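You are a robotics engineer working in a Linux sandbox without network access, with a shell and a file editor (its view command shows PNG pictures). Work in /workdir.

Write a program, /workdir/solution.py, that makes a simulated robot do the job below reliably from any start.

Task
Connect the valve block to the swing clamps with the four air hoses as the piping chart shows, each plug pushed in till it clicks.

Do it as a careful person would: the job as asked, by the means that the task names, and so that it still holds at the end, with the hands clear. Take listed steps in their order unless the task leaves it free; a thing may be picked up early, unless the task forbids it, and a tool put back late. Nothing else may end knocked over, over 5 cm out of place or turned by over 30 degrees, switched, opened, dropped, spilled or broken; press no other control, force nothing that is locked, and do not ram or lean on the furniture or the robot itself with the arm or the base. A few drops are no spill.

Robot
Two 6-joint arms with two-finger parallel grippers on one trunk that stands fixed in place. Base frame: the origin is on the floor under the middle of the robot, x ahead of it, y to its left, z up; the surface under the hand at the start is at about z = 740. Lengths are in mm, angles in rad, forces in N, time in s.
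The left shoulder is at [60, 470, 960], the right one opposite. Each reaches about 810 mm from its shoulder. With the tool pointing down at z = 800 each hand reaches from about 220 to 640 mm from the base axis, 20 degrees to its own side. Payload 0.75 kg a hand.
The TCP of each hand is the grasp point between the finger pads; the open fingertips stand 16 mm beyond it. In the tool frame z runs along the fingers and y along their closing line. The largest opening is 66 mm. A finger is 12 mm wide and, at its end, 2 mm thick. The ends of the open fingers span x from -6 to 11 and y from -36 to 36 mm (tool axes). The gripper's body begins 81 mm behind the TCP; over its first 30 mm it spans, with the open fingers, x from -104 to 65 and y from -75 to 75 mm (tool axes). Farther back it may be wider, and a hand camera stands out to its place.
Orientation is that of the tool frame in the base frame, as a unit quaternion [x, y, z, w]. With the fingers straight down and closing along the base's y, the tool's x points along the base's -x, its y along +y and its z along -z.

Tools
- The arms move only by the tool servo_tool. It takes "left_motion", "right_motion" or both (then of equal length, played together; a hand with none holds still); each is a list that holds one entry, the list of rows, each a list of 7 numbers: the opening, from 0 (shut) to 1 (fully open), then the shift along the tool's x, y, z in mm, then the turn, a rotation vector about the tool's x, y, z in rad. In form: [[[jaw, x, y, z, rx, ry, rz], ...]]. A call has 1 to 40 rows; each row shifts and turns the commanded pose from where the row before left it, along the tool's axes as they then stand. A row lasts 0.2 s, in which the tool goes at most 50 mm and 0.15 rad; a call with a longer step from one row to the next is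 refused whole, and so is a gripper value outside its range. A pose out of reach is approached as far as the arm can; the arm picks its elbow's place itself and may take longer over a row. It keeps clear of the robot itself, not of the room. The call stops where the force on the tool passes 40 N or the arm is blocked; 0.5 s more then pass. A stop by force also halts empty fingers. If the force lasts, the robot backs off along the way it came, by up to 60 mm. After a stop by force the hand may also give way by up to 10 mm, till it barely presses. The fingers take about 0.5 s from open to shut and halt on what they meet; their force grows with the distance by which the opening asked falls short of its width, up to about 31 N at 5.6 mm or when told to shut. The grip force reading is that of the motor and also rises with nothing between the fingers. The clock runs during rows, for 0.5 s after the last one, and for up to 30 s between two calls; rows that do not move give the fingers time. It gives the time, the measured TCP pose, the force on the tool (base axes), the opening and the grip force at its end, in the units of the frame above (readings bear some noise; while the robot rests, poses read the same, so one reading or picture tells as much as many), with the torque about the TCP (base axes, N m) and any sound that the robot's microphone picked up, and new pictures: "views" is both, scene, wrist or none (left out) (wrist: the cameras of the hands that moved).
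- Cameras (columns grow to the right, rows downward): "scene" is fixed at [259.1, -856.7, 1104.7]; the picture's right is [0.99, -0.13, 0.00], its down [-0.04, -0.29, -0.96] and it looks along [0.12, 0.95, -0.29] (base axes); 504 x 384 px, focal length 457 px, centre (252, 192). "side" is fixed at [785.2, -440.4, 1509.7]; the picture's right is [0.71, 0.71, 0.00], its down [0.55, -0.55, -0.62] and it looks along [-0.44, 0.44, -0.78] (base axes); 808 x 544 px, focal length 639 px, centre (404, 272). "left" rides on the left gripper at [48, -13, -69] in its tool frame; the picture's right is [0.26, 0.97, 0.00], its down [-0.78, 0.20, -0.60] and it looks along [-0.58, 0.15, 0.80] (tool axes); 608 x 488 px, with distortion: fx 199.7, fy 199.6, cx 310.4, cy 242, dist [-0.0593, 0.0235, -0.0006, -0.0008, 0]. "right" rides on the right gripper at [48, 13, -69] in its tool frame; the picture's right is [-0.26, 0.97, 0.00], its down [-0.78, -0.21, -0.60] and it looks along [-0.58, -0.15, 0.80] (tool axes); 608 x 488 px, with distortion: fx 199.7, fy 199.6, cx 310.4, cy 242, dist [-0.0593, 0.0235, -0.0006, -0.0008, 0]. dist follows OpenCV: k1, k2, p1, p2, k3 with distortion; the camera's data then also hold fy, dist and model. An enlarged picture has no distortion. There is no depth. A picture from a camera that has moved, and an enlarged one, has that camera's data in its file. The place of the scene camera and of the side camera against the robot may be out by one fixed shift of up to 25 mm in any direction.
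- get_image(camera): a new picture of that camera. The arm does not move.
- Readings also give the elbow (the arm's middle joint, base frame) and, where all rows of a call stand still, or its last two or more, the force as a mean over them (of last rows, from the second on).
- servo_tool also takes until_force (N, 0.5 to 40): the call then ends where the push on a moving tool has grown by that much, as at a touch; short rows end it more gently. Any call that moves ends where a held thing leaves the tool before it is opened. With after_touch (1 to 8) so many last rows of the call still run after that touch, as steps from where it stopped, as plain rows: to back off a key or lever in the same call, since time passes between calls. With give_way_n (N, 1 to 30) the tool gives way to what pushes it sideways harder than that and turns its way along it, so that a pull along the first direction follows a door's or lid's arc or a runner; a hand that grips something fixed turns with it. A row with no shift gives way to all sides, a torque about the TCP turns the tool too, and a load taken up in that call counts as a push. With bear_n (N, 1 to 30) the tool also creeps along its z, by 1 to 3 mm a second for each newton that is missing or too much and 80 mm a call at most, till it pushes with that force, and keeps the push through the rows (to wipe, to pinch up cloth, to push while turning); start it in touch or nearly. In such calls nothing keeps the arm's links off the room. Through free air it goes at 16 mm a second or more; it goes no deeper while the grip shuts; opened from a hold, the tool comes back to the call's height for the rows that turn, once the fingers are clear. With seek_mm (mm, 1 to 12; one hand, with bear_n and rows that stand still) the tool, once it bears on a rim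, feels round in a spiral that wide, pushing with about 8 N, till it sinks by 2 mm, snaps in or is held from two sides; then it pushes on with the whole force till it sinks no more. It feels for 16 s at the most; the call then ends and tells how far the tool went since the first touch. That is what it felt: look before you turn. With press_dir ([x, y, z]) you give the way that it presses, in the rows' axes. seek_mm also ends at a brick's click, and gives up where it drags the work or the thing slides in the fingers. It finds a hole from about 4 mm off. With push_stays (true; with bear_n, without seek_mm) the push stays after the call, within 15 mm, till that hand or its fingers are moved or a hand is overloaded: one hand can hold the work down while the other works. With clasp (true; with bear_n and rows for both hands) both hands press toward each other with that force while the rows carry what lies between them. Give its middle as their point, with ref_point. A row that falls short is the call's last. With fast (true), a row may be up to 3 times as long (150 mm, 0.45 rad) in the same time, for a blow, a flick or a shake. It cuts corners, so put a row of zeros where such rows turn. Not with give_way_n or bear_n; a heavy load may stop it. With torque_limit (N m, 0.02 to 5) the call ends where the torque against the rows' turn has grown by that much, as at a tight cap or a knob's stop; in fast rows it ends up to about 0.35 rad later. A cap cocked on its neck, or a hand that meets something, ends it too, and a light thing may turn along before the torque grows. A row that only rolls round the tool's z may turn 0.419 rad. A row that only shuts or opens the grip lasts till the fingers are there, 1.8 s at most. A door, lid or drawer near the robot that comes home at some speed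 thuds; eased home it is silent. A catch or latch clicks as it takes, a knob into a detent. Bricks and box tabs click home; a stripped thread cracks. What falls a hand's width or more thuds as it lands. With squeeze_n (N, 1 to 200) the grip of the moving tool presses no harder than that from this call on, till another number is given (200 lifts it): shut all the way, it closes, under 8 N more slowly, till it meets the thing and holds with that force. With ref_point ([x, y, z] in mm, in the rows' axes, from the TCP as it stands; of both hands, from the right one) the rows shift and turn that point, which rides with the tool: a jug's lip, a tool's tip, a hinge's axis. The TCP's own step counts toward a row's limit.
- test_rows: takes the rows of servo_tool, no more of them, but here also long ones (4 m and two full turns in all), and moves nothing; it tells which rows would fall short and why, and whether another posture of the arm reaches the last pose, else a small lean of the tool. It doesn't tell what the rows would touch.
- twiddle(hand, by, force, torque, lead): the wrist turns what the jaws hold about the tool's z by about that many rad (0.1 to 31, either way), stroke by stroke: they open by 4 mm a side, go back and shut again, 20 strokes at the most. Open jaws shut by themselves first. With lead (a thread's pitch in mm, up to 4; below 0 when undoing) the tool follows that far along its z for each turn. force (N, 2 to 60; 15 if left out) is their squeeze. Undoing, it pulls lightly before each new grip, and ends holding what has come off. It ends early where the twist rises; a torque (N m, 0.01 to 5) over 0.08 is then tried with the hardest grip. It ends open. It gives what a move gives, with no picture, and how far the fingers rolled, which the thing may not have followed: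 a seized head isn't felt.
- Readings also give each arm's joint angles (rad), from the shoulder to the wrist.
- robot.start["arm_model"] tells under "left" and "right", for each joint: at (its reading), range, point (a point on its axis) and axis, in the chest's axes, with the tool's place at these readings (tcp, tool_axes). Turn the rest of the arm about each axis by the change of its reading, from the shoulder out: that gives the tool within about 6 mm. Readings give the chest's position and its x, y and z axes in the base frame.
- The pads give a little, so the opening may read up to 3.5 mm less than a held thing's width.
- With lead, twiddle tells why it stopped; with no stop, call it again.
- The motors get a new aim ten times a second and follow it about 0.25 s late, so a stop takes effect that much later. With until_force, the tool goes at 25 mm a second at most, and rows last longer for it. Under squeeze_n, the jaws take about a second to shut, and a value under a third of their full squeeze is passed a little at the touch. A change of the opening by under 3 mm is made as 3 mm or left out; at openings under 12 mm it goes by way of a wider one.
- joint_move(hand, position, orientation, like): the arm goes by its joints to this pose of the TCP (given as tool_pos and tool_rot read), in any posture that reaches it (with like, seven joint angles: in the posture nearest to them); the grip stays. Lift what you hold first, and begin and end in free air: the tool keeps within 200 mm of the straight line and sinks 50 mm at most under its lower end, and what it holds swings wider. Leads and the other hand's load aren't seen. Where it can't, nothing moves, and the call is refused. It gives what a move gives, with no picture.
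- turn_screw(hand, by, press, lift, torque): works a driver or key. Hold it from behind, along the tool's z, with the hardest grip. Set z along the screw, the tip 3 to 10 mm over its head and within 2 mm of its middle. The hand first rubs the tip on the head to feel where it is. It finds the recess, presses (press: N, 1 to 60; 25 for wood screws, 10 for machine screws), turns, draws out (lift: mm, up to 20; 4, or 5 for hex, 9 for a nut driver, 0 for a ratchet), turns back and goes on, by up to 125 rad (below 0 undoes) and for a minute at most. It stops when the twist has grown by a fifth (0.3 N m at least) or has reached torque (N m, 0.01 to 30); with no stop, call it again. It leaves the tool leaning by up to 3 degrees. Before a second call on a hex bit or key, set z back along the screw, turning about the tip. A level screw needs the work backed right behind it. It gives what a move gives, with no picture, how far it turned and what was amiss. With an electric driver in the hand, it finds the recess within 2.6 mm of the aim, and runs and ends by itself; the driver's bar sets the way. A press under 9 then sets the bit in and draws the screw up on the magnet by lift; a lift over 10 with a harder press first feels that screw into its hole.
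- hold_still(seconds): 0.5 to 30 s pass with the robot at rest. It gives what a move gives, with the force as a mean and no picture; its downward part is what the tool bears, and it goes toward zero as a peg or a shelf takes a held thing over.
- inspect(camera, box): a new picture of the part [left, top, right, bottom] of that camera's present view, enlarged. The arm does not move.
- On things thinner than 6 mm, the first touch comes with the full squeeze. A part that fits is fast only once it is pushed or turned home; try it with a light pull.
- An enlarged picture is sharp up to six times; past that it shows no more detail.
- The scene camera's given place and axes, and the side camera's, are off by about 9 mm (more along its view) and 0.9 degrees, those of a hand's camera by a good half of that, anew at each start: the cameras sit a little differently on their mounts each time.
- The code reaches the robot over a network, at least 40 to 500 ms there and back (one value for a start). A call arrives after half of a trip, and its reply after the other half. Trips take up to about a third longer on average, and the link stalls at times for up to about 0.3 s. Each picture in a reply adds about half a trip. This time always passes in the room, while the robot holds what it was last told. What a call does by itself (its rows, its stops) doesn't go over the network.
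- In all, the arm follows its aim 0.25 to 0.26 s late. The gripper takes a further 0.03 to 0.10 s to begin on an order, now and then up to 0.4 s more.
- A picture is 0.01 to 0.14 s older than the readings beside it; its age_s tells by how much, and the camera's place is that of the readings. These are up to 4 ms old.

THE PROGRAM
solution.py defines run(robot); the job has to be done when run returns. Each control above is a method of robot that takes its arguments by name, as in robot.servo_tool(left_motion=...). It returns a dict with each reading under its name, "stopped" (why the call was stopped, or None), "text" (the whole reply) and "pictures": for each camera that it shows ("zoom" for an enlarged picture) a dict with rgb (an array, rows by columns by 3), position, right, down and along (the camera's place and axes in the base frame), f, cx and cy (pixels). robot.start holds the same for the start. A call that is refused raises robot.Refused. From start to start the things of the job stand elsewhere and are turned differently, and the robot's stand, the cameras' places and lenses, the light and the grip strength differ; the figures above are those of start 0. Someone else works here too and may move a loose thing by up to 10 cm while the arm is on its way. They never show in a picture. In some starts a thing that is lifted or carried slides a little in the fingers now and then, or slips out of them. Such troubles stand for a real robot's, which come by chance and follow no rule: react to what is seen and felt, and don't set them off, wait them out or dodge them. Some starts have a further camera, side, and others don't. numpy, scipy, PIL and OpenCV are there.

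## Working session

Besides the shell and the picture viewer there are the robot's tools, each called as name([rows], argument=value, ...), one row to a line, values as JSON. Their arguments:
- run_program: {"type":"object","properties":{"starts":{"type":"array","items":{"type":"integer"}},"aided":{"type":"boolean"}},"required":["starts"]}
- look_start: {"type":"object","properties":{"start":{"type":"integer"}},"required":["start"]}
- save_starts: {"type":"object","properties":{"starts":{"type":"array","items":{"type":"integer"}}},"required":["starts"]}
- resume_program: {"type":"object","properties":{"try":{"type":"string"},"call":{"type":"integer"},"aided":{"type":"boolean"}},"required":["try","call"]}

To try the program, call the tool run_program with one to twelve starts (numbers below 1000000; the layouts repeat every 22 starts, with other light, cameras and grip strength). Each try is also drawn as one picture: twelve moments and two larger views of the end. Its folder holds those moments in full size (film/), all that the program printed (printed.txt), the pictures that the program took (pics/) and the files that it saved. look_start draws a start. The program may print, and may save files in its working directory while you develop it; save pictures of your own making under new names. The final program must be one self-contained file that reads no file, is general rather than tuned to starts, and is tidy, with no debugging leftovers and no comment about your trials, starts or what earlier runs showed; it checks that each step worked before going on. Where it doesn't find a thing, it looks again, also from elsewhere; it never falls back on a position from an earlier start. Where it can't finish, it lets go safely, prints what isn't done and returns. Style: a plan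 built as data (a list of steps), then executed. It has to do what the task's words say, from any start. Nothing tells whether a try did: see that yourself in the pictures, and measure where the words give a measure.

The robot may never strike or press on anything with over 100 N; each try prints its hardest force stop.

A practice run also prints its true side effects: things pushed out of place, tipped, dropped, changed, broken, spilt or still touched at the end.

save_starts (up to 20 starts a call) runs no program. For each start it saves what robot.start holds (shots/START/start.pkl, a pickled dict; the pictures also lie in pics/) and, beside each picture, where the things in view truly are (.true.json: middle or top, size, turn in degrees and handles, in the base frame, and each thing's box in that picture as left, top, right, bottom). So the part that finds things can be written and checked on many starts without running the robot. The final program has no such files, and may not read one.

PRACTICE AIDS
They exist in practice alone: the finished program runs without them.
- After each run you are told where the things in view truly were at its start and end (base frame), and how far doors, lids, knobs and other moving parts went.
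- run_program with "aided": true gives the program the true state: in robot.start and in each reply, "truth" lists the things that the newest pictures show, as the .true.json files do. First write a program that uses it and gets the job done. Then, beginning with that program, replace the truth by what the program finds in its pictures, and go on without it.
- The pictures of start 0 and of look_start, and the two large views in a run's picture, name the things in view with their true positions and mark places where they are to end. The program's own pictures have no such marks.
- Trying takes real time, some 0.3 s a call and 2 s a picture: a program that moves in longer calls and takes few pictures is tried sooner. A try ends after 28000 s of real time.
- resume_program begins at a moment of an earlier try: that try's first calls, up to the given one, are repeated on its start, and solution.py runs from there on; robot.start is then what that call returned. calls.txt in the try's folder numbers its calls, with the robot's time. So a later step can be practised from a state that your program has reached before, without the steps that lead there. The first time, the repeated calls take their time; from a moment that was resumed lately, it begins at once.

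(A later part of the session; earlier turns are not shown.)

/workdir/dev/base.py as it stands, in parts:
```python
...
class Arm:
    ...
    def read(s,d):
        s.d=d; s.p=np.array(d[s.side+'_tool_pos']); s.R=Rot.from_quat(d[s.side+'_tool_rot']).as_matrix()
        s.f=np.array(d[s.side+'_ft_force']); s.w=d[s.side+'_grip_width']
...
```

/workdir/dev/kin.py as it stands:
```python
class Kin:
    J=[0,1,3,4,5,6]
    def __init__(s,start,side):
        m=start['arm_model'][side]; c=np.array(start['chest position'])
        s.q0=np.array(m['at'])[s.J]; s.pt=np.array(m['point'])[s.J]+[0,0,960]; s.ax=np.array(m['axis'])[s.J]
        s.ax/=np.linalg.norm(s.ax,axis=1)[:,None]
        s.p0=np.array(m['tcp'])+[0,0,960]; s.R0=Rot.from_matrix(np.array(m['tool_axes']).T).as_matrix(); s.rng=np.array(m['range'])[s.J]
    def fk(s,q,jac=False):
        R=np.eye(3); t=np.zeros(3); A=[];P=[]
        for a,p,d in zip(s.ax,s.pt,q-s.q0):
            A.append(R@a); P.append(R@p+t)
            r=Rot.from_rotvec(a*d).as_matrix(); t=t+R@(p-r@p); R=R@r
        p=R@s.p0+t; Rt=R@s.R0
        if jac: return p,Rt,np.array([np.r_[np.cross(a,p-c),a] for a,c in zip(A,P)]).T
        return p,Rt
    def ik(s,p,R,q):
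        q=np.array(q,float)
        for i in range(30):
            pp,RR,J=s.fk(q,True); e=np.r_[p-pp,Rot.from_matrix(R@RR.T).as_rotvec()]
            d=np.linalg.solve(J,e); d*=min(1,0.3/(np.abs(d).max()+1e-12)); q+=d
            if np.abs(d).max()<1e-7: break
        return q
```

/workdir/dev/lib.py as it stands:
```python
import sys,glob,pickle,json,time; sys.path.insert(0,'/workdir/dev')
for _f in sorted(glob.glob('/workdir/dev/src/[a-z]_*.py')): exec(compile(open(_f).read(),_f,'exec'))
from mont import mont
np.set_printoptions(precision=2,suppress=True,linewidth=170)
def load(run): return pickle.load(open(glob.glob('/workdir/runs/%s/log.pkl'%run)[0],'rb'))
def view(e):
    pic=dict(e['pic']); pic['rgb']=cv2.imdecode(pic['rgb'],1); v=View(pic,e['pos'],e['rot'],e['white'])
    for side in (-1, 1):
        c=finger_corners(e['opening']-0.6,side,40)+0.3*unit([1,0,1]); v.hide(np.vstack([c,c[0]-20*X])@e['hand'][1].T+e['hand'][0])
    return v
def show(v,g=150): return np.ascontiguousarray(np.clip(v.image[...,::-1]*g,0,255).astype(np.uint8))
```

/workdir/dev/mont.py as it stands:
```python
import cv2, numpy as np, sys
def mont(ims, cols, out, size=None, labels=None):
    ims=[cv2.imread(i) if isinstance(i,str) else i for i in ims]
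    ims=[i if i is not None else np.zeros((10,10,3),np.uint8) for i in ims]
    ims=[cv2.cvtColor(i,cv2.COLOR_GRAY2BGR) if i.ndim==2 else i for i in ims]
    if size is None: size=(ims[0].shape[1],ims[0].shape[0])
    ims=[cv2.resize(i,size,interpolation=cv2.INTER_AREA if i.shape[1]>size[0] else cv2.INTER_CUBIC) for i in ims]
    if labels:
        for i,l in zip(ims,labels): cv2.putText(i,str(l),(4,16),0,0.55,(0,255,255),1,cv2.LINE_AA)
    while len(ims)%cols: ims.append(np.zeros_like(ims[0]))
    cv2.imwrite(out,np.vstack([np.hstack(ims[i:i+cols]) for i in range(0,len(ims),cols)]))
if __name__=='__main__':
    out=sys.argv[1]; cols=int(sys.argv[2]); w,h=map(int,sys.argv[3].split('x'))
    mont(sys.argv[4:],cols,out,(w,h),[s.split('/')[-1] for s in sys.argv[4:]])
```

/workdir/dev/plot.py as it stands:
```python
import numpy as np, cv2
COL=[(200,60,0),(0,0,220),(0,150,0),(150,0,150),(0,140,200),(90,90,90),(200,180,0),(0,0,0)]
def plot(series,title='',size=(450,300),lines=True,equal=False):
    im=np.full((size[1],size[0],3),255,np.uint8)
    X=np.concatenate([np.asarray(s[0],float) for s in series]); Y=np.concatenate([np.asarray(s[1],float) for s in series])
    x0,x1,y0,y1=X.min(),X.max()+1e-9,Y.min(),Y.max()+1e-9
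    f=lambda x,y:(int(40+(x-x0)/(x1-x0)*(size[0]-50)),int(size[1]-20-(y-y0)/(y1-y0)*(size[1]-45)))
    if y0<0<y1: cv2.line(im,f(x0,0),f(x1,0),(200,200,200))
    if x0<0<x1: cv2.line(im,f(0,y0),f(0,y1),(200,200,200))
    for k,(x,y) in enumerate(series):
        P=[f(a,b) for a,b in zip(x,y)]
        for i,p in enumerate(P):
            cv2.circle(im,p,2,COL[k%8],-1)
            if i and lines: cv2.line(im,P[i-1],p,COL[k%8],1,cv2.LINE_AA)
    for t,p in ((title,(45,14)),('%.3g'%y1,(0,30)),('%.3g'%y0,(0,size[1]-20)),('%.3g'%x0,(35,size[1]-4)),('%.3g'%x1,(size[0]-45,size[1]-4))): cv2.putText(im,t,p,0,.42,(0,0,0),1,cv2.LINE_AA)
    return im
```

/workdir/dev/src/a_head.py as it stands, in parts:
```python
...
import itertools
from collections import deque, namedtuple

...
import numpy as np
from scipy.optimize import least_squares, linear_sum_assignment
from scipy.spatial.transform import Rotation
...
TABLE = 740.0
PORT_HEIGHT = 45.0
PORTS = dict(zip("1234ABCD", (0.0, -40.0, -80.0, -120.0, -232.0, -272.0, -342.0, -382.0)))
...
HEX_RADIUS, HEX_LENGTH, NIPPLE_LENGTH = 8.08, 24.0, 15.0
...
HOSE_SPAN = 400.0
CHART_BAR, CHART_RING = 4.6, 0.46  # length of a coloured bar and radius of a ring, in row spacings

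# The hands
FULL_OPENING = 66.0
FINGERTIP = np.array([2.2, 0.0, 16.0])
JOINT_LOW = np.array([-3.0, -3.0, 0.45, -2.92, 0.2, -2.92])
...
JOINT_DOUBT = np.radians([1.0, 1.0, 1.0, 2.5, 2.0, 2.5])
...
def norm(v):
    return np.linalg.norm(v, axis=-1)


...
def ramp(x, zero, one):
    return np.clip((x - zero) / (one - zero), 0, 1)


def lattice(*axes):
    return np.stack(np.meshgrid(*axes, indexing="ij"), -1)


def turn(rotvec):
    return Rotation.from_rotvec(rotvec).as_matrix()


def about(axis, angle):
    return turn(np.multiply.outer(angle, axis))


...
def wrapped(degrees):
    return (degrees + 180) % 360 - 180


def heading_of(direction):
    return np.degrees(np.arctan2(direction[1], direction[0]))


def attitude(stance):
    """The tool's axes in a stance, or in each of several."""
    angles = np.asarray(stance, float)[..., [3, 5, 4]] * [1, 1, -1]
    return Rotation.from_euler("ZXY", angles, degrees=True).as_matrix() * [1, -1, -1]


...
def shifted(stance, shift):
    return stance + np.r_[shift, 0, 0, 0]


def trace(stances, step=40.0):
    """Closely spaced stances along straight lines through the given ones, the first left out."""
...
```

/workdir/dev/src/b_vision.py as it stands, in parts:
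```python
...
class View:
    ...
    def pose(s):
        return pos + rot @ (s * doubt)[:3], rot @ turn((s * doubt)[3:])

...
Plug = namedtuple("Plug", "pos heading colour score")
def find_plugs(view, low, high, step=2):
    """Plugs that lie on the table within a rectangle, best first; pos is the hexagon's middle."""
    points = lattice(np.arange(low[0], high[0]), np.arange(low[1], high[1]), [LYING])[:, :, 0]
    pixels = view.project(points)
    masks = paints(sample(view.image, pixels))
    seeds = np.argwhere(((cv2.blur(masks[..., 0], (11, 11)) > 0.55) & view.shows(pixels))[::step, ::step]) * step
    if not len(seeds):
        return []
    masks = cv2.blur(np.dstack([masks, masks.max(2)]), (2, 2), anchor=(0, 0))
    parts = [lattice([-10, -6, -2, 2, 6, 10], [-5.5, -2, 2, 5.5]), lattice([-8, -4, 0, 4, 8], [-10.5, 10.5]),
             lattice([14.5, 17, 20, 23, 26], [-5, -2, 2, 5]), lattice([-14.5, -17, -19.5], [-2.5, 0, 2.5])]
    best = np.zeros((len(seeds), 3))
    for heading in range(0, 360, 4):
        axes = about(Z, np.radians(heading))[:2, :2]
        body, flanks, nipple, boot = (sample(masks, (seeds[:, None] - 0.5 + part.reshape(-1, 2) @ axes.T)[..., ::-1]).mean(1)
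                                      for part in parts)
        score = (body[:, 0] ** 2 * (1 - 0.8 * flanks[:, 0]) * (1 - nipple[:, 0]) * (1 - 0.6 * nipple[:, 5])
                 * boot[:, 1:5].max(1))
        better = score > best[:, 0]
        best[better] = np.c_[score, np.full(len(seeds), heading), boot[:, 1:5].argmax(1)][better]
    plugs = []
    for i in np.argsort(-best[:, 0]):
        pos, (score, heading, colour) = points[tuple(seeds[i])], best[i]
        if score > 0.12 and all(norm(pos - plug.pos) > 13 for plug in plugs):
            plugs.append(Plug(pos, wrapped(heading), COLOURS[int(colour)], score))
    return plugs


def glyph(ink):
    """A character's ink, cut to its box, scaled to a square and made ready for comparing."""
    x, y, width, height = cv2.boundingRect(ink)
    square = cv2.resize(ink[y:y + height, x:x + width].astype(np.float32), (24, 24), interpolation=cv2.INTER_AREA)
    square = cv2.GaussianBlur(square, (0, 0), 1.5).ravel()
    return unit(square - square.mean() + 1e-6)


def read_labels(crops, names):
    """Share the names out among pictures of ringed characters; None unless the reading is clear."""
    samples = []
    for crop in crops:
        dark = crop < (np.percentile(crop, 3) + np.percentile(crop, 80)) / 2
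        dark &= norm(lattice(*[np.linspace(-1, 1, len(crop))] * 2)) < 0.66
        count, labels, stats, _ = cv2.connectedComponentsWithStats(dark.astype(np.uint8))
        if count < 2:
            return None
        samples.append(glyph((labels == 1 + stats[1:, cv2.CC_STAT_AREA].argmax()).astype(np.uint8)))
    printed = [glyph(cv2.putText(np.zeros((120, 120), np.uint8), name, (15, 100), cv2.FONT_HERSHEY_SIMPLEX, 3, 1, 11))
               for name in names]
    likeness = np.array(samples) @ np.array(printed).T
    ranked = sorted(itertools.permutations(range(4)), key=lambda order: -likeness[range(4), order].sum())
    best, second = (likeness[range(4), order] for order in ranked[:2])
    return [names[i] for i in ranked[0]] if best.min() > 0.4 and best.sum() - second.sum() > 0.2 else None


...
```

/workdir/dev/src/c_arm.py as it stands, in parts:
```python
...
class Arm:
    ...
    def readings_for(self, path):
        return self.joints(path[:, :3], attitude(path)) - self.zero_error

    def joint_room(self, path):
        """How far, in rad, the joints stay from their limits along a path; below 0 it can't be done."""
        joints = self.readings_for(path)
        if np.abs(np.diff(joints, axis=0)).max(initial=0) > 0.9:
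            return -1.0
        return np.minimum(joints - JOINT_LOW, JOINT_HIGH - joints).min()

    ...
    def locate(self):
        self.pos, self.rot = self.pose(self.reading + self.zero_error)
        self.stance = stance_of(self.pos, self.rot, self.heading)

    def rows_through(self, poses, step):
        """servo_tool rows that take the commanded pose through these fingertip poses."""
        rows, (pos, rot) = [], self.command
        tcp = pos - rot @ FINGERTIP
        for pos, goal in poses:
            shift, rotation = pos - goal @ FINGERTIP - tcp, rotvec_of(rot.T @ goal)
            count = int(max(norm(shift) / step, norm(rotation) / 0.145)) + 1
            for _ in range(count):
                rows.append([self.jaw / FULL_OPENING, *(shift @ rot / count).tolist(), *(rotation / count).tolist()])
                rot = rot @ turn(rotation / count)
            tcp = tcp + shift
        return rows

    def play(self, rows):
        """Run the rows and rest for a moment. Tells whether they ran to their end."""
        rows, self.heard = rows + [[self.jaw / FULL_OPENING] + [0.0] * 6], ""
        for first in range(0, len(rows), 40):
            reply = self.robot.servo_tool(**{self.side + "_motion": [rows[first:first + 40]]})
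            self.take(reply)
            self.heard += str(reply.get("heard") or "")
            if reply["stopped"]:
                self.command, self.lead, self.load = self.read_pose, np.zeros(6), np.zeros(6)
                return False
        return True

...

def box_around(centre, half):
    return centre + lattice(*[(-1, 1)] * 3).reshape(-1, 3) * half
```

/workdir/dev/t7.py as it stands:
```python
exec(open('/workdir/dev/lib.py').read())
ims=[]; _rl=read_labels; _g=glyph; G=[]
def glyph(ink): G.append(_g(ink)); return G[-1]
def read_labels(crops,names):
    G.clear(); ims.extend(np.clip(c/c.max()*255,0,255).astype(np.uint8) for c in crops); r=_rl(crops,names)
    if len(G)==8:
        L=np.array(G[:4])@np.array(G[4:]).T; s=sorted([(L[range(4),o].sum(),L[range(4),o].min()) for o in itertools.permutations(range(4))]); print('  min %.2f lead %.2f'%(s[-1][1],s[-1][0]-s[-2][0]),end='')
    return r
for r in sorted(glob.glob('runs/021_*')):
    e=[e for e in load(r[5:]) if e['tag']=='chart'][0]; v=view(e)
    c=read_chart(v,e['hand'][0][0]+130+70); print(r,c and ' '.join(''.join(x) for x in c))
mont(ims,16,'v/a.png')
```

View /workdir/start0/pics/000_side.png

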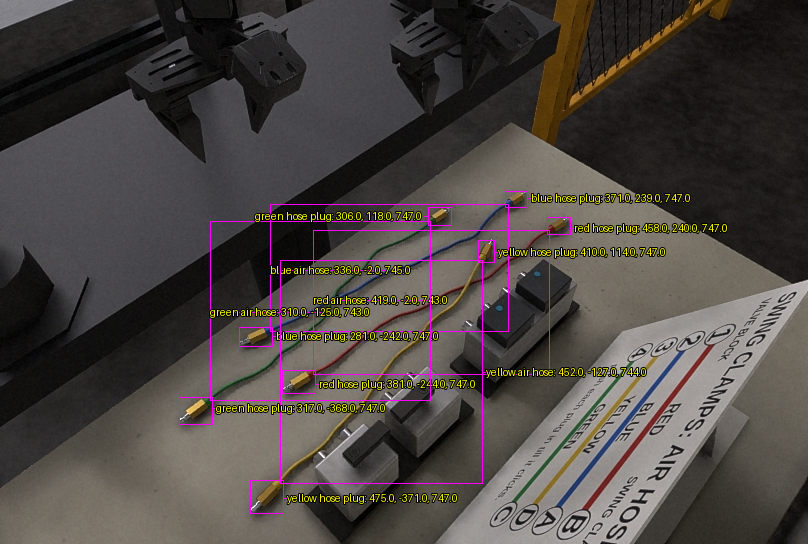

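View /workdir/start0/pics/000_scene.png

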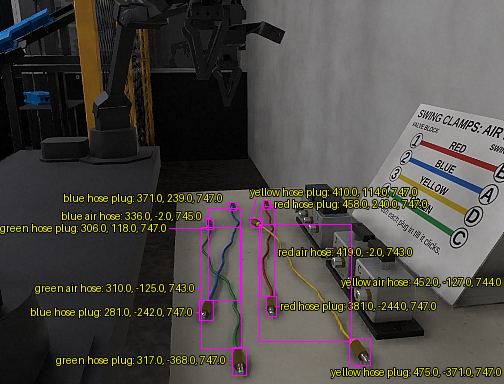

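```bash
cd /workdir; sed -i 's/^CHART_BAR, CHART_RING = 4.6, 0.46/CHART_BAR, CHART_RING = 3.75, 0.42/' dev/src/a_head.py; python3 dev/t7.py
```

```text
  min 0.14 lead 0.12  min 0.85 lead 0.48runs/021_start0 None
  min 0.16 lead 0.08  min 0.83 lead 0.50runs/021_start1 None
  min 0.11 lead 0.11  min 0.85 lead 0.51runs/021_start10 None
  min 0.21 lead 0.19  min -0.27 lead 0.19runs/021_start12 None
  min 0.10 lead 0.10  min 0.68 lead 0.47runs/021_start14 None
  min 0.11 lead 0.12  min 0.81 lead 0.56runs/021_start2 None
  min 0.37 lead 0.03  min 0.80 lead 0.48runs/021_start4 None
  min 0.26 lead 0.13  min 0.84 lead 0.48runs/021_start5 None
  min 0.12 lead 0.04  min 0.86 lead 0.53runs/021_start6 None
  min 0.06 lead 0.08  min 0.83 lead 0.46runs/021_start7 None
  min 0.06 lead 0.10  min 0.85 lead 0.55runs/021_start8 None
  min 0.28 lead 0.03  min 0.87 lead 0.54runs/021_start9 None
```

View /workdir/v/a.png

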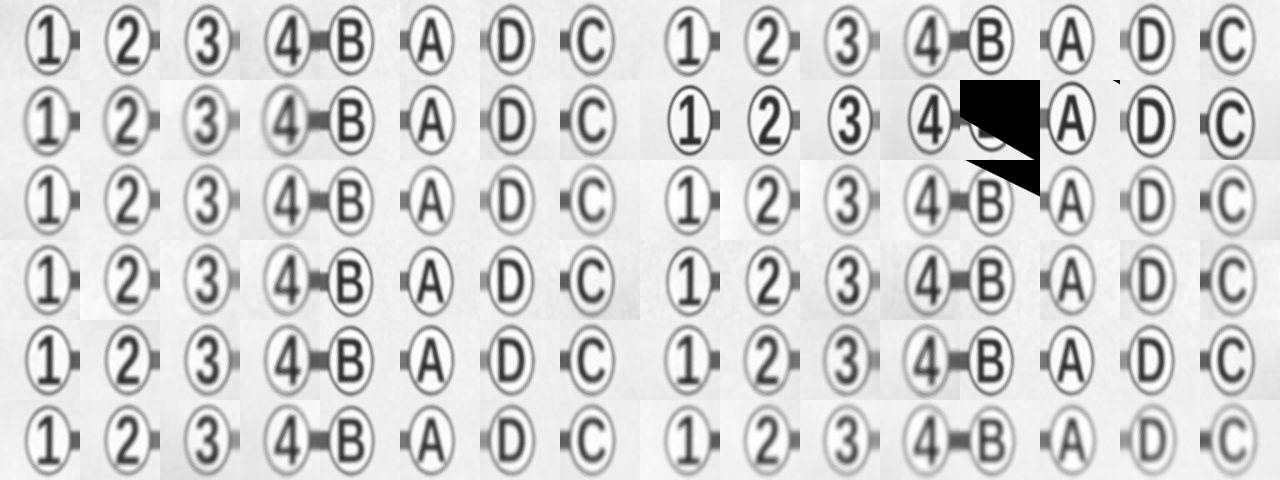

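```bash
cd /workdir; sed -i 's/^CHART_BAR, CHART_RING = 3.75, 0.42/CHART_BAR, CHART_RING = 5.65, 0.44/' dev/src/a_head.py; python3 dev/t7.py
```

```text
  min -0.10 lead 0.06  min 0.90 lead 0.49runs/021_start0 None
  min -0.12 lead 0.01  min 0.92 lead 0.46runs/021_start1 None
  min -0.08 lead 0.03  min 0.88 lead 0.45runs/021_start10 None
  min -0.15 lead 0.08  min -0.29 lead 0.13runs/021_start12 None
  min 0.14 lead 0.07  min 0.89 lead 0.46runs/021_start14 None
  min 0.19 lead 0.03  min 0.89 lead 0.48runs/021_start2 None
  min 0.16 lead 0.09  min 0.90 lead 0.45runs/021_start4 None
  min -0.11 lead 0.03  min 0.89 lead 0.44runs/021_start5 None
  min -0.15 lead 0.01  min 0.90 lead 0.52runs/021_start6 None
  min 0.14 lead 0.01  min 0.90 lead 0.48runs/021_start7 None
  min -0.13 lead 0.04  min 0.91 lead 0.49runs/021_start8 None
  min 0.15 lead 0.01  min 0.90 lead 0.53runs/021_start9 None
```

View /workdir/v/a.png

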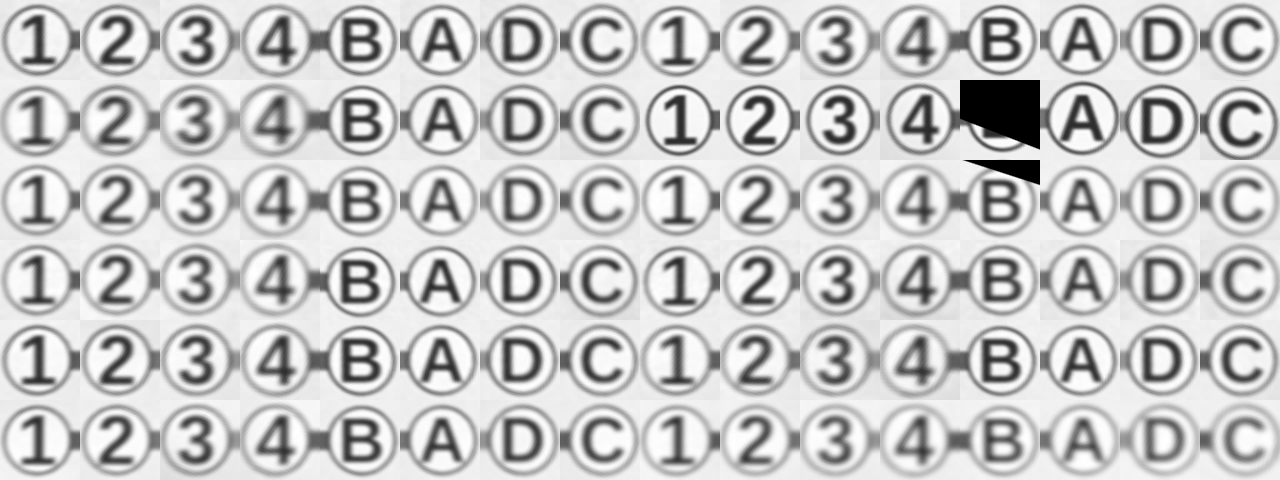

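```bash
cd /workdir; python3 - <<'E'
import re
p='dev/src/b_vision.py'; s=open(p).read()
old=s[s.index('    printed = [glyph(cv2.putText'):s.index('    ranked = sorted(')]
new='''    printed = [[glyph(cv2.putText(np.zeros((120, 120), np.uint8), name, (15, 100), font, 3, 1, 10)) for name in names]
               for font in (cv2.FONT_HERSHEY_SIMPLEX, cv2.FONT_HERSHEY_COMPLEX)]
    likeness = np.einsum("ik,fjk->fij", samples, printed).max(0)
'''
open(p,'w').write(s.replace(old,new))
p='dev/t7.py'; s=open(p).read()
s=s.replace("if len(G)==8:","if len(G)==12:").replace("L=np.array(G[:4])@np.array(G[4:]).T;","L=(np.array(G[:4])@np.array(G[4:]).T).reshape(4,2,4).max(1);")
open(p,'w').write(s)
E
python3 dev/t7.py
```

```text
  min 0.76 lead 0.69  min 0.90 lead 0.48runs/021_start0 1redB 2blueA 3yellowD 4greenC
  min 0.77 lead 0.66  min 0.90 lead 0.45runs/021_start1 1redB 2blueA 3yellowD 4greenC
  min 0.79 lead 0.69  min 0.89 lead 0.44runs/021_start10 1redB 2blueA 3yellowD 4greenC
  min 0.82 lead 0.70  min -0.08 lead 0.20runs/021_start12 None
  min 0.75 lead 0.70  min 0.90 lead 0.46runs/021_start14 1redB 2blueA 3yellowD 4greenC
  min 0.76 lead 0.73  min 0.91 lead 0.50runs/021_start2 1redB 2blueA 3yellowD 4greenC
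  min 0.77 lead 0.71  min 0.88 lead 0.44runs/021_start4 1redB 2blueA 3yellowD 4greenC
  min 0.76 lead 0.70  min 0.88 lead 0.43runs/021_start5 1redB 2blueA 3yellowD 4greenC
  min 0.75 lead 0.73  min 0.92 lead 0.52runs/021_start6 1redB 2blueA 3yellowD 4greenC
  min 0.80 lead 0.69  min 0.92 lead 0.48runs/021_start7 1redB 2blueA 3yellowD 4greenC
  min 0.76 lead 0.71  min 0.92 lead 0.49runs/021_start8 1redB 2blueA 3yellowD 4greenC
  min 0.74 lead 0.71  min 0.91 lead 0.52runs/021_start9 1redB 2blueA 3yellowD 4greenC
```

```bash
cd /workdir; python3 - <<'E'
import pickle,numpy as np,json,glob
np.set_printoptions(precision=2,suppress=True,linewidth=170)
s=pickle.load(open('shots/0/start.pkl','rb'))
m=s['arm_model']['left']
for k in m: print(k,np.array(m[k]).tolist())
print(json.load(open(glob.glob('shots/0/pics/*side.true.json')[0]))[:3] if glob.glob('shots/0/pics/*side.true.json') else glob.glob('shots/0/**',recursive=True))
E
cat dev/data.py | head -40; cat runs/021_start0/printed.txt | tail -30
```

```text
at [0.94614, 0.49847, 0.0, 0.93375, 0.00035, 1.73416, 0.93969]
range [[-3.05433, 3.05433], [-1.81514, 1.22173], [0.0, 0.0], [0.03491, 3.10669], [-3.05433, 3.05433], [-1.8326, 2.19911], [-3.05433, 3.05433]]
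point [[60.0, 470.0, -48.0], [60.0, 470.0, 0.0], [60.0, 470.0, 0.0], [174.5, 311.2, 235.0], [290.3, 150.6, 262.6], [348.2, 70.2, 276.5], [346.7, 72.3, 171.8]]
axis [[0.0, 0.0, -1.0], [0.8111, 0.5848, 0.0], [0.0, 0.0, 0.0], [0.8111, 0.5848, 0.0], [-0.5792, 0.8034, -0.1382], [0.8112, 0.5848, -0.0004], [0.0148, -0.0199, 0.9997]]
slides [False, False, False, False, False, False, False]
tcp [345.4, 74.2, 76.8]
tool_axes [[-0.9999, 0.0055, 0.0141], [0.0058, 0.9998, 0.0198], [-0.014, 0.0199, -0.9997]]
import glob,pickle,json
def survey(st): return dict(pickle.load(open(glob.glob('/workdir/runs/01[89]_start%d/log.pkl'%st)[0],'rb')))
234ABCD
left fingers 0.9868421052631579 [101.2  95.8  87.3]
left (-90, 30, 70, 0, 35, 0) room 0.63 1234
left (-120, -20, 80, 45, 35, -20) room 0.38 1234
left (-130, 70, 80, 30, 25, -20) room 0.55 1234
left (-200, 80, 170, 10, 55, -10) room 0.58 1234
left (-110, 40, 130, 20, 35, 15) room 0.41 1234
left (-130, 100, 80, -10, 40, -20) room 0.10 1234
right fingers 0.993421052631579 [97.2 96.8 89.7]
right (-90, 30, 70, 0, 35, 0) room 0.24 ABCD
right (-120, -20, 80, 45, 35, -20) room 0.27 ABCD
right (-130, 70, 80, 30, 25, -20) room 0.06 ABCD
skip (-200, 80, 170, 10, 55, -10) -0.1072971388256363
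right (-110, 40, 130, 20, 35, 15) room 0.14 ABCD
skip (-130, 100, 80, -10, 40, -20) -1.0
[-1.9  0.4 -0.5  3.4  0.1  1.9  0.5 -1.   1.4 -0.9  0.2 -1.7] [489.1  81.2 784.1] -0.7019241543979208 26.031650099763112
left [('yellow', array([405.1, 113.8]), np.float64(0.97)), ('red', array([453.1, 239.8]), np.float64(0.95)), ('blue', array([367.1, 239.8]), np.float64(0.94)), ('green', array([301.1, 117.8]), np.float64(0.93)), ('yellow', array([411.1, 101.8]), np.float64(0.32)), ('yellow', array([433.1, -96.2]), np.float64(0.2)), ('yellow', array([413.1,  83.8]), np.float64(0.19)), ('red', array([423.1,  59.8]), np.float64(0.17)), ('yellow', array([437.1,   7.8]), np.float64(0.17)), ('red', array([431.1,  27.8]), np.float64(0.17)), ('yellow', array([427.1, -34.2]), np.float64(0.16)), ('yellow', array([437.1, -68.2]), np.float64(0.15)), ('yellow', array([429.1, -18.2]), np.float64(0.14)), ('yellow', array([437.1, -82.2]), np.float64(0.13)), ('yellow', array([431.1,  41.8]), np.float64(0.13)), ('yellow', array([429.1, -48.2]), np.float64(0.13))]
right [('yellow', array([ 459.1, -370. ]), np.float64(0.99)), ('red', array([ 369.1, -244. ]), np.float64(0.95)), ('green', array([ 305.1, -368. ]), np.float64(0.94)), ('blue', array([ 271.1, -240. ]), np.float64(0.93)), ('yellow', array([ 459.1, -356. ]), np.float64(0.36)), ('yellow', array([ 453.1, -344. ]), np.float64(0.24)), ('yellow', array([427.1, -44. ]), np.float64(0.19)), ('yellow', array([435.1, -88. ]), np.float64(0.18)), ('yellow', array([425.1, -60. ]), np.float64(0.18)), ('yellow', array([ 451.1, -330. ]), np.float64(0.17)), ('yellow', array([ 451.1, -210. ]), np.float64(0.16)), ('yellow', array([433.1, -74. ]), np.float64(0.16)), ('yellow', array([ 457.1, -284. ]), np.float64(0.15)), ('yellow', array([ 429.1, -138. ]), np.float64(0.15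)), ('yellow', array([ 451.1, -314. ]), np.float64(0.14)), ('yellow', array([ 447.1, -246. ]), np.float64(0.14)), ('yellow', array([ 433.1, -158. ]), np.float64(0.13)), ('yellow', array([ 449.1, -260. ]), np.float64(0.13)), ('yellow', array([ 457.1, -298. ]), np.float64(0.13)), ('yellow', array([ 429.1, -124. ]), np.float64(0.13)), ('yellow', array([ 447.1, -192. ]), np.float64(0.13)), ('yellow', array([ 437.1, -174. ]), np.float64(0.12))]
doneTraceback (most recent call last):
  File "<stdin>", line 6, in <module>
KeyError: slice(None, 3, None)
```

```bash
cd /workdir; python3 - <<'E'
p='dev/src/c_arm.py'; s=open(p).read()
s=s[:s.index('\n\ndef box_around')]
s=s.replace('''    def rows_through(self, poses, step):''','''    def rows_through(self, poses, step, swing=0.145):''').replace("norm(rotation) / 0.145","norm(rotation) / swing")
s=s.replace('''    def play(self, rows):''','''    def can_follow(self, stances):
        """Whether the arm can go through these stances, by its joints and by the robot's own test."""
        stances = [self.stance, *stances]
        if self.joint_room(trace(stances)) < min(0.0, self.joint_room(self.stance[None])) - 0.03:
            return False
        path = trace(stances)
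        path = path[np.unique(np.linspace(0, len(path) - 1, 30).round().astype(int))]
        rows = self.rows_through(map(self.pose, self.readings_for(path)), 1000.0, 3.0)
        try:
            return "every row is in reach" in self.robot.test_rows(**{self.side + "_motion": [rows]})
        except self.robot.Refused:
            return False

    def play(self, rows):''')
open(p,'w').write(s)
p='dev/src/a_head.py'; s=open(p).read()
s=s.replace('''def turn(rotvec):''','''def box_around(centre, half):
    return centre + lattice(*[(-1, 1)] * 3).reshape(-1, 3) * half


def turn(rotvec):''')
s=s.replace('''from collections import deque, namedtuple''','''from collections import namedtuple
from functools import partial''').replace("least_squares, linear_sum_assignment","least_squares")
s=s.replace('''
# The hands
''','''# What stands round the ports, as boxes measured from port 1: plates, bodies, their tops, chart, table
OBSTACLES = np.array([[(10, -432, -60), (150, 50, -33)], [(18, -408, -60), (150, 30, 30)],
                      [(26, -408, -60), (150, 30, 67)], [(95, -560, -60), (400, 180, 230)],
                      [(-900, -900, -200), (900, 900, -56)]])

# The hands
''')
open(p,'w').write(s)
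p='dev/src/b_vision.py'; s=open(p).read()
s=s.replace("if score > 0.12 and all(norm(pos - plug.pos) > 13 for plug in plugs):","if score > 0.25 and all(norm(pos - plug.pos) > 15 for plug in plugs):")
open(p,'w').write(s)
E
cat > dev/src/d_plan.py <<'E'
# ---------------------------------------------------------------- where the hands can go

HAND_POINTS = np.vstack([lattice(*spans).reshape(-1, 3) for spans in (
    ((-5, 5), (-13, 13), (0,)), ((-7, 8), (-18, 18), (-12, -24)), ((-10, 13), (-25, 25), (-40, -60, -80)),
    ((-24, 23), (-77, -40, 40, 77), (-97, -151)), ((25, 50, 75), (-36, 0, 36), (-78, -120)),
    ((-106, -60), (-27, 27), (-124, -170)), ((-45, 45), (-45, 45), (-240,)))])
HOLD = np.array([-3.0, 0.0, -4.0])  # the fingertip point, from the middle of a held plug's hexagon
PICK_HEIGHTS, STAND_OFFS = (70.0, 28.0, 10.0), (60.0, 25.0, 8.0, 6.0)

Grasp = namedtuple("Grasp", "heading pitch roll")
Transfer = namedtuple("Transfer", "cost arm grasp route")


def holding(middle, grasp, above=0.0):
    """The stance that holds a plug with its hexagon's middle at this point, or hovers above it."""
    axes = about(Z, np.radians(grasp.heading)) @ about(X, np.radians(grasp.roll))
    return np.r_[middle + axes @ (HOLD + above * Z), grasp]


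class PortRow:
    """The row of ports and what stands round it."""

    def __init__(self, origin, yaw=0.0):
        self.origin, self.heading, self.axes = origin, np.degrees(yaw), about(Z, yaw)
        self.plugged = set()

    def point(self, offset):
        return self.origin + np.asarray(offset, float) @ self.axes.T

    def offset(self, points):
        return (points - self.origin) @ self.axes

    def port(self, name, gap=0.0):
        return self.point([-gap, PORTS[name], 0])

    def clearance(self, path):
        """The least room between the hand and the fixed things along a path."""
        points = self.offset(path[:, None, :3] + np.einsum("nij,kj->nki", attitude(path), HAND_POINTS))
        sleeves = [[(-40 * (name in self.plugged), y - 9, -9), (22, y + 9, 9)] for name, y in PORTS.items()]
        boxes = np.vstack([OBSTACLES, sleeves])[:, :, None, None]
        return np.maximum(boxes[:, 0] - points, points - boxes[:, 1]).max(-1).min()

    def strain(self, arm, stances):
        """A cost for how near a path comes to the joints' limits and to things; inf if it can't be done."""
        path = np.vstack([stances[0], trace(stances)])
        room = arm.joint_room(path)
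        clearance = self.clearance(path) if room > 0 else 0.0
        return np.inf if clearance <= 2 else 8 * ramp(room, 0.25, 0) ** 2 + 3 * ramp(clearance, 8, 2)

    def lifted(self, stance):
        """Where a hand takes a plug that it has picked up: up, then back from the blocks."""
        up = shifted(stance, (self.origin[2] + 20 - stance[2]) * Z)
        back = max(0.0, self.offset(stance[:3])[0] + 100)
        return [up, shifted(up, self.axes @ [-back, 0, 15])]

    def grasps(self, arm, plug, pitch):
        """The ways in which an arm can pick a plug up at this pitch, the best first."""
        found = []
        for roll in (0, 10, -10, 20, -20):
            grasp = Grasp(wrapped(plug.heading - 110 * arm.sign) + 110 * arm.sign, pitch, roll)
            stance = holding(plug.pos, grasp)
            cost = self.strain(arm, [holding(plug.pos, grasp, PICK_HEIGHTS[0]), stance, *self.lifted(stance)])
            found.append((cost + (roll / 10) ** 2, grasp))
        return sorted(way for way in found if way[0] < np.inf)

    def approaches(self, arm, port, pitch):
        """The ways in which an arm can push a plug into a port at this pitch, the best first."""
        found = []
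        for roll in range(-40, 41, 10):
            grasp = Grasp(self.heading, pitch, roll)
            stances = [holding(self.port(port, gap + HEX_LENGTH / 2), grasp) for gap in (STAND_OFFS[0] + NIPPLE_LENGTH, -2)]
            found.append((self.strain(arm, stances) + (roll / 25) ** 2, [shifted(stances[0], 30 * Z), *stances]))
        return sorted((way for way in found if way[0] < np.inf), key=lambda way: way[0])

    def transfers(self, arms, plug, port):
        """The ways in which one arm can take a plug from the table to a port, the best first."""
        found = []
        for arm, pitch in itertools.product(arms, (20, 25, 30, 35, 40)):
            for (pick_cost, grasp), (push_cost, approach) in itertools.product(
                    self.grasps(arm, plug, pitch)[:2], self.approaches(arm, port, pitch)[:2]):
                route = [*self.lifted(holding(plug.pos, grasp)), *approach]
                cost = pick_cost + push_cost + ((pitch - 30) / 8) ** 2 + self.strain(arm, route[1:3]) / 4
                if cost < np.inf and abs(grasp.heading - self.heading) < 200:
                    found.append(Transfer(cost, arm, grasp, route))
        return sorted(found, key=lambda transfer: transfer.cost)


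def adjust(arms, sightings, origin):
    """Find the joints' zero errors and the port row that best explain where the bores were seen."""
    def misses(state):
        errors, axis = dict(zip(arms, state[:12].reshape(2, 6))), about(Z, state[15]) @ Y
        parts = [state[:12] / np.tile(JOINT_DOUBT, 2), [state[14] - TABLE - PORT_HEIGHT, state[15] / 0.005]]
        for arm, reading, names, rays in sightings:
            pos, rot = arm.pose(reading + errors[arm])
            ports = state[12:15] + np.outer([PORTS[name] for name in names], axis)
            parts += [np.cross((ports - pos) @ rot - arm.mount[0], rays).ravel() / 0.7, (pos - arm.pose(reading)[0]) / 12]
        return np.concatenate(parts)

    state = least_squares(misses, np.r_[np.zeros(12), origin, 0], loss="soft_l1", x_scale=[0.01] * 12 + [1, 1, 1, 0.01]).x
    for arm, error in zip(arms, state[:12].reshape(2, 6)):
        arm.zero_error = error
        arm.locate()
    return PortRow(state[12:15], state[15])
E
cat > dev/t8.py <<'E'
exec(open('/workdir/dev/lib.py').read())
class Rob: pass
def truth(st):
    out={}
    for f in glob.glob('/workdir/shots/%d/**/*.true.json'%st,recursive=True):
        d=json.load(open(f))
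        for t in (d['things'] if isinstance(d,dict) and 'things' in d else d): print(t); 
        break
d=json.load(open(glob.glob('/workdir/shots/0/**/*side.true.json',recursive=True)[0])); print(str(d)[:1500])
E
python3 dev/t8.py; grep -n "port\b\|PORT1\|face" dev/m1[0-2].py | head -20
```

```text
{'time_s': 0.0, 'things': [{'name': 'red air hose', 'centre': [419.0, -2.0, 743.0], 'corners': [[455.0, 217.0, 747.0], [384.0, -221.0, 747.0], [384.0, -221.0, 747.0], [455.0, 217.0, 747.0]], 'top_z': 747.0, 'box': [313, 230, 549, 374]}, {'name': 'red hose plug', 'centre': [458.0, 240.0, 747.0], 'size': [14.0, 16.0, 47.0], 'yaw': 63.0, 'tilt': 90, 'foot_top_z': [740.0, 754.0], 'box': [547, 217, 570, 234]}, {'name': 'red hose plug', 'centre': [381.0, -244.0, 747.0], 'size': [14.0, 16.0, 47.0], 'yaw': 33.0, 'tilt': 90, 'foot_top_z': [740.0, 754.0], 'box': [282, 370, 315, 393]}, {'name': 'blue air hose', 'centre': [336.0, -2.0, 745.0], 'corners': [[369.0, 216.0, 747.0], [287.0, -219.0, 747.0], [287.0, -219.0, 747.0], [369.0, 216.0, 747.0]], 'top_z': 748.0, 'box': [270, 204, 508, 331]}, {'name': 'blue hose plug', 'centre': [371.0, 239.0, 747.0], 'size': [14.0, 16.0, 47.0], 'yaw': 44.0, 'tilt': 90, 'foot_top_z': [740.0, 754.0], 'box': [505, 191, 527, 207]}, {'name': 'blue hose plug', 'centre': [281.0, -242.0, 747.0], 'size': [14.0, 16.0, 47.0], 'yaw': -95.0, 'tilt': 90, 'foot_top_z': [740.0, 754.0], 'box': [239, 327, 272, 346]}, {'name': 'yellow air hose', 'centre': [452.0, -127.0, 744.0], 'corners': [[418.0, 92.0, 748.0], [418.0, 92.0, 748.0], [473.0, -348.0, 747.0], [473.0, -348.0, 747.0]], 'top_z': 748.0, 'box': [280, 260, 482, 483]}, {'name': 'yellow hose plug', 'centre': [410.0, 114.0, 747.0], 'size': [14.0, 16.0, 47.0], 'yaw': -71.0, 'tilt': 88, 'foot_top_z': [739.0, 755.0],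 
dev/m10.py:1:import sys; sys.path.insert(0,'dev')
dev/m10.py:3:from plot import plot; from mont import mont
dev/m11.py:1:import sys; sys.path.insert(0,'dev')
dev/m11.py:3:from mont import mont
dev/m12.py:1:import sys; sys.path.insert(0,'dev')
dev/m12.py:2:from data import *; from mont import mont; import numpy as np
```

```bash
cd /workdir; cat > dev/layouts.py <<'E'
# true layouts: port 1 and plugs (pos, heading, colour)
def things(st):
    out={}
    for f in sorted(glob.glob('/workdir/shots/%d/**/*.true.json'%st,recursive=True)):
        for t in json.load(open(f))['things']: out[(t['name'],tuple(t['centre']))]=t
    return list(out.values())
def layout(st):
    T=things(st); plugs=[]
    for t in T:
        if t['name'].endswith('plug'):
            c=t['name'].split()[0]; h=[x for x in T if x['name']==c+' air hose'][0]; p=np.array(t['centre'])
            e=min(np.array(h['corners']),key=lambda q:norm(q-p)); plugs.append(Plug(p,heading_of(p-e),c,1))
    return T,plugs
E
python3 - <<'E'
exec(open('/workdir/dev/lib.py').read()); exec(open('/workdir/dev/layouts.py').read())
T,P=layout(0); print([(t['name'],t['centre']) for t in T]); print(P)
E
grep -l "true" runs/021_start0/* ; ls runs/021_start0; grep -h "^\[" runs/021_start*/printed.txt | head -3; ls runs | tail -50 | tr '\n' ' '
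```

```text
[('red air hose', [419.0, -2.0, 743.0]), ('red hose plug', [458.0, 240.0, 747.0]), ('red hose plug', [381.0, -244.0, 747.0]), ('blue air hose', [336.0, -2.0, 745.0]), ('blue hose plug', [371.0, 239.0, 747.0]), ('blue hose plug', [281.0, -242.0, 747.0]), ('yellow air hose', [452.0, -127.0, 744.0]), ('yellow hose plug', [410.0, 114.0, 747.0]), ('yellow hose plug', [475.0, -371.0, 747.0]), ('green air hose', [310.0, -125.0, 743.0]), ('green hose plug', [306.0, 118.0, 747.0]), ('green hose plug', [317.0, -368.0, 747.0])]
[Plug(pos=array([458., 240., 747.]), heading=np.float64(82.5685920288275), colour='red', score=1), Plug(pos=array([ 381., -244.,  747.]), heading=np.float64(-97.4314079711725), colour='red', score=1), Plug(pos=array([371., 239., 747.]), heading=np.float64(85.0302592718897), colour='blue', score=1), Plug(pos=array([ 281., -242.,  747.]), heading=np.float64(-104.62087398863166), colour='blue', score=1), Plug(pos=array([410., 114., 747.]), heading=np.float64(109.98310652189998), colour='yellow', score=1), Plug(pos=array([ 475., -371.,  747.]), heading=np.float64(-85.0302592718897), colour='yellow', score=1), Plug(pos=array([306., 118., 747.]), heading=np.float64(85.0302592718897), colour='green', score=1), Plug(pos=array([ 317., -368.,  747.]), heading=np.float64(-92.38594403038883), colour='green', score=1)]
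calls.txt
film
film.png
log.pkl
pics
printed.txt
solution.py
[-1.9  0.4 -0.5  3.4  0.1  1.9  0.5 -1.   1.4 -0.9  0.2 -1.7] [489.1  81.2 784.1] -0.7019241543979208 26.031650099763112
[ 1.6 -0.7  0.3 -3.9  2.6  3.5 -0.5 -0.2  0.1  3.3 -0.3 -0.4] [442.3 137.4 784.3] -0.03317015202102474 20.391230124459774
[ 0.5  0.4 -0.2  2.   2.8 -2.   1.1 -0.9  0.6 -0.1 -4.   1.7] [440.2  39.  785. ] 1.5415305023536963 10.497823801892242
007_start0 008_start0 009_start0 010_start0 010_start1 010_start2 011_start0 012_start0 013_start0 014_start0 015_start0 016_start0 017_start0 017_start3 018_start0 018_start1 018_start10 018_start2 018_start3 018_start4 018_start5 018_start6 018_start7 018_start8 018_start9 019_start11 019_start12 019_start13 019_start14 019_start15 019_start16 019_start17 019_start18 019_start19 019_start20 019_start21 020_start14 020_start3 021_start0 021_start1 021_start10 021_start12 021_start14 021_start2 021_start4 021_start5 021_start6 021_start7 021_start8 021_start9 grep: runs/021_start0/film: Is a directory
grep: runs/021_start0/pics: Is a directory
```

```bash
cd /workdir; head -c 700 runs/018_start0/printed.txt; echo; cat dev/m10.py | head -30; python3 -c "
import pickle; d=pickle.load(open('dev/offs.pkl','rb')); print(type(d), str(d)[:600])"
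```

```text
import sys; sys.path.insert(0,'dev')
exec(open('dev/base.py').read()); exec(open('dev/kin.py').read())
from plot import plot; from mont import mont
side='left'
log=pickle.load(open('runs/012_start0/log.pkl','rb')); K=Kin(log[0][1],side); E=[];TAU=[]
print(K.rng)
for i in (19,20,23,24,25,26,30):
    n,(cp,cR,d)=log[i]; print(i,cp,[l for l in d['text'].split('\n') if not l.startswith(('right','chest','left_ft','left_mo','left_grip','left_me'))])
for n,(cp,cR,d) in log[1:20]:
    q=np.array(d[side+'_joint angles'])[K.J]; qc=K.ik(cp,cR,q)
    J=K.fk(q,True)[2]; TAU.append(J.T@np.r_[np.array(d[side+'_mean force'])/1000,d[side+'_moment']]); E.append(qc-q)
E=np.array(E);TAU=np.array(TAU)
print(np.array([np.polyfit(E[:,i],TAU[:,i],1) for i in range(6)]).T)
mont([plot([(E[:,i]*1000,TAU[:,i])],'j%d'%i,(400,300)) for i in range(6)],3,'v/a.png')
<class 'dict'> {(0, 'left'): array([-0.02282846,  0.01945407, -0.01865315,  0.05780518,  0.00353414,
        0.03301245]), (0, 'right'): array([ 0.00762959,  0.03476418, -0.02846763, -0.02609238,  0.02636186,
       -0.03170553]), (1, 'left'): array([ 0.02138818,  0.00235365, -0.00641182, -0.05789462,  0.0370541 ,
        0.05094695]), (1, 'right'): array([-0.01823133,  0.00449943,  0.00258818,  0.05388674, -0.01103486,
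       -0.01091945]), (2, 'left'): array([-0.00242903,  0.01344288, -0.01787553, -0.00013929,  0.0139979 ,
       -0.02984865]), (2, 'right'): array([-0.0147838 ,  0.0046974 , -0.00127643,  0
```

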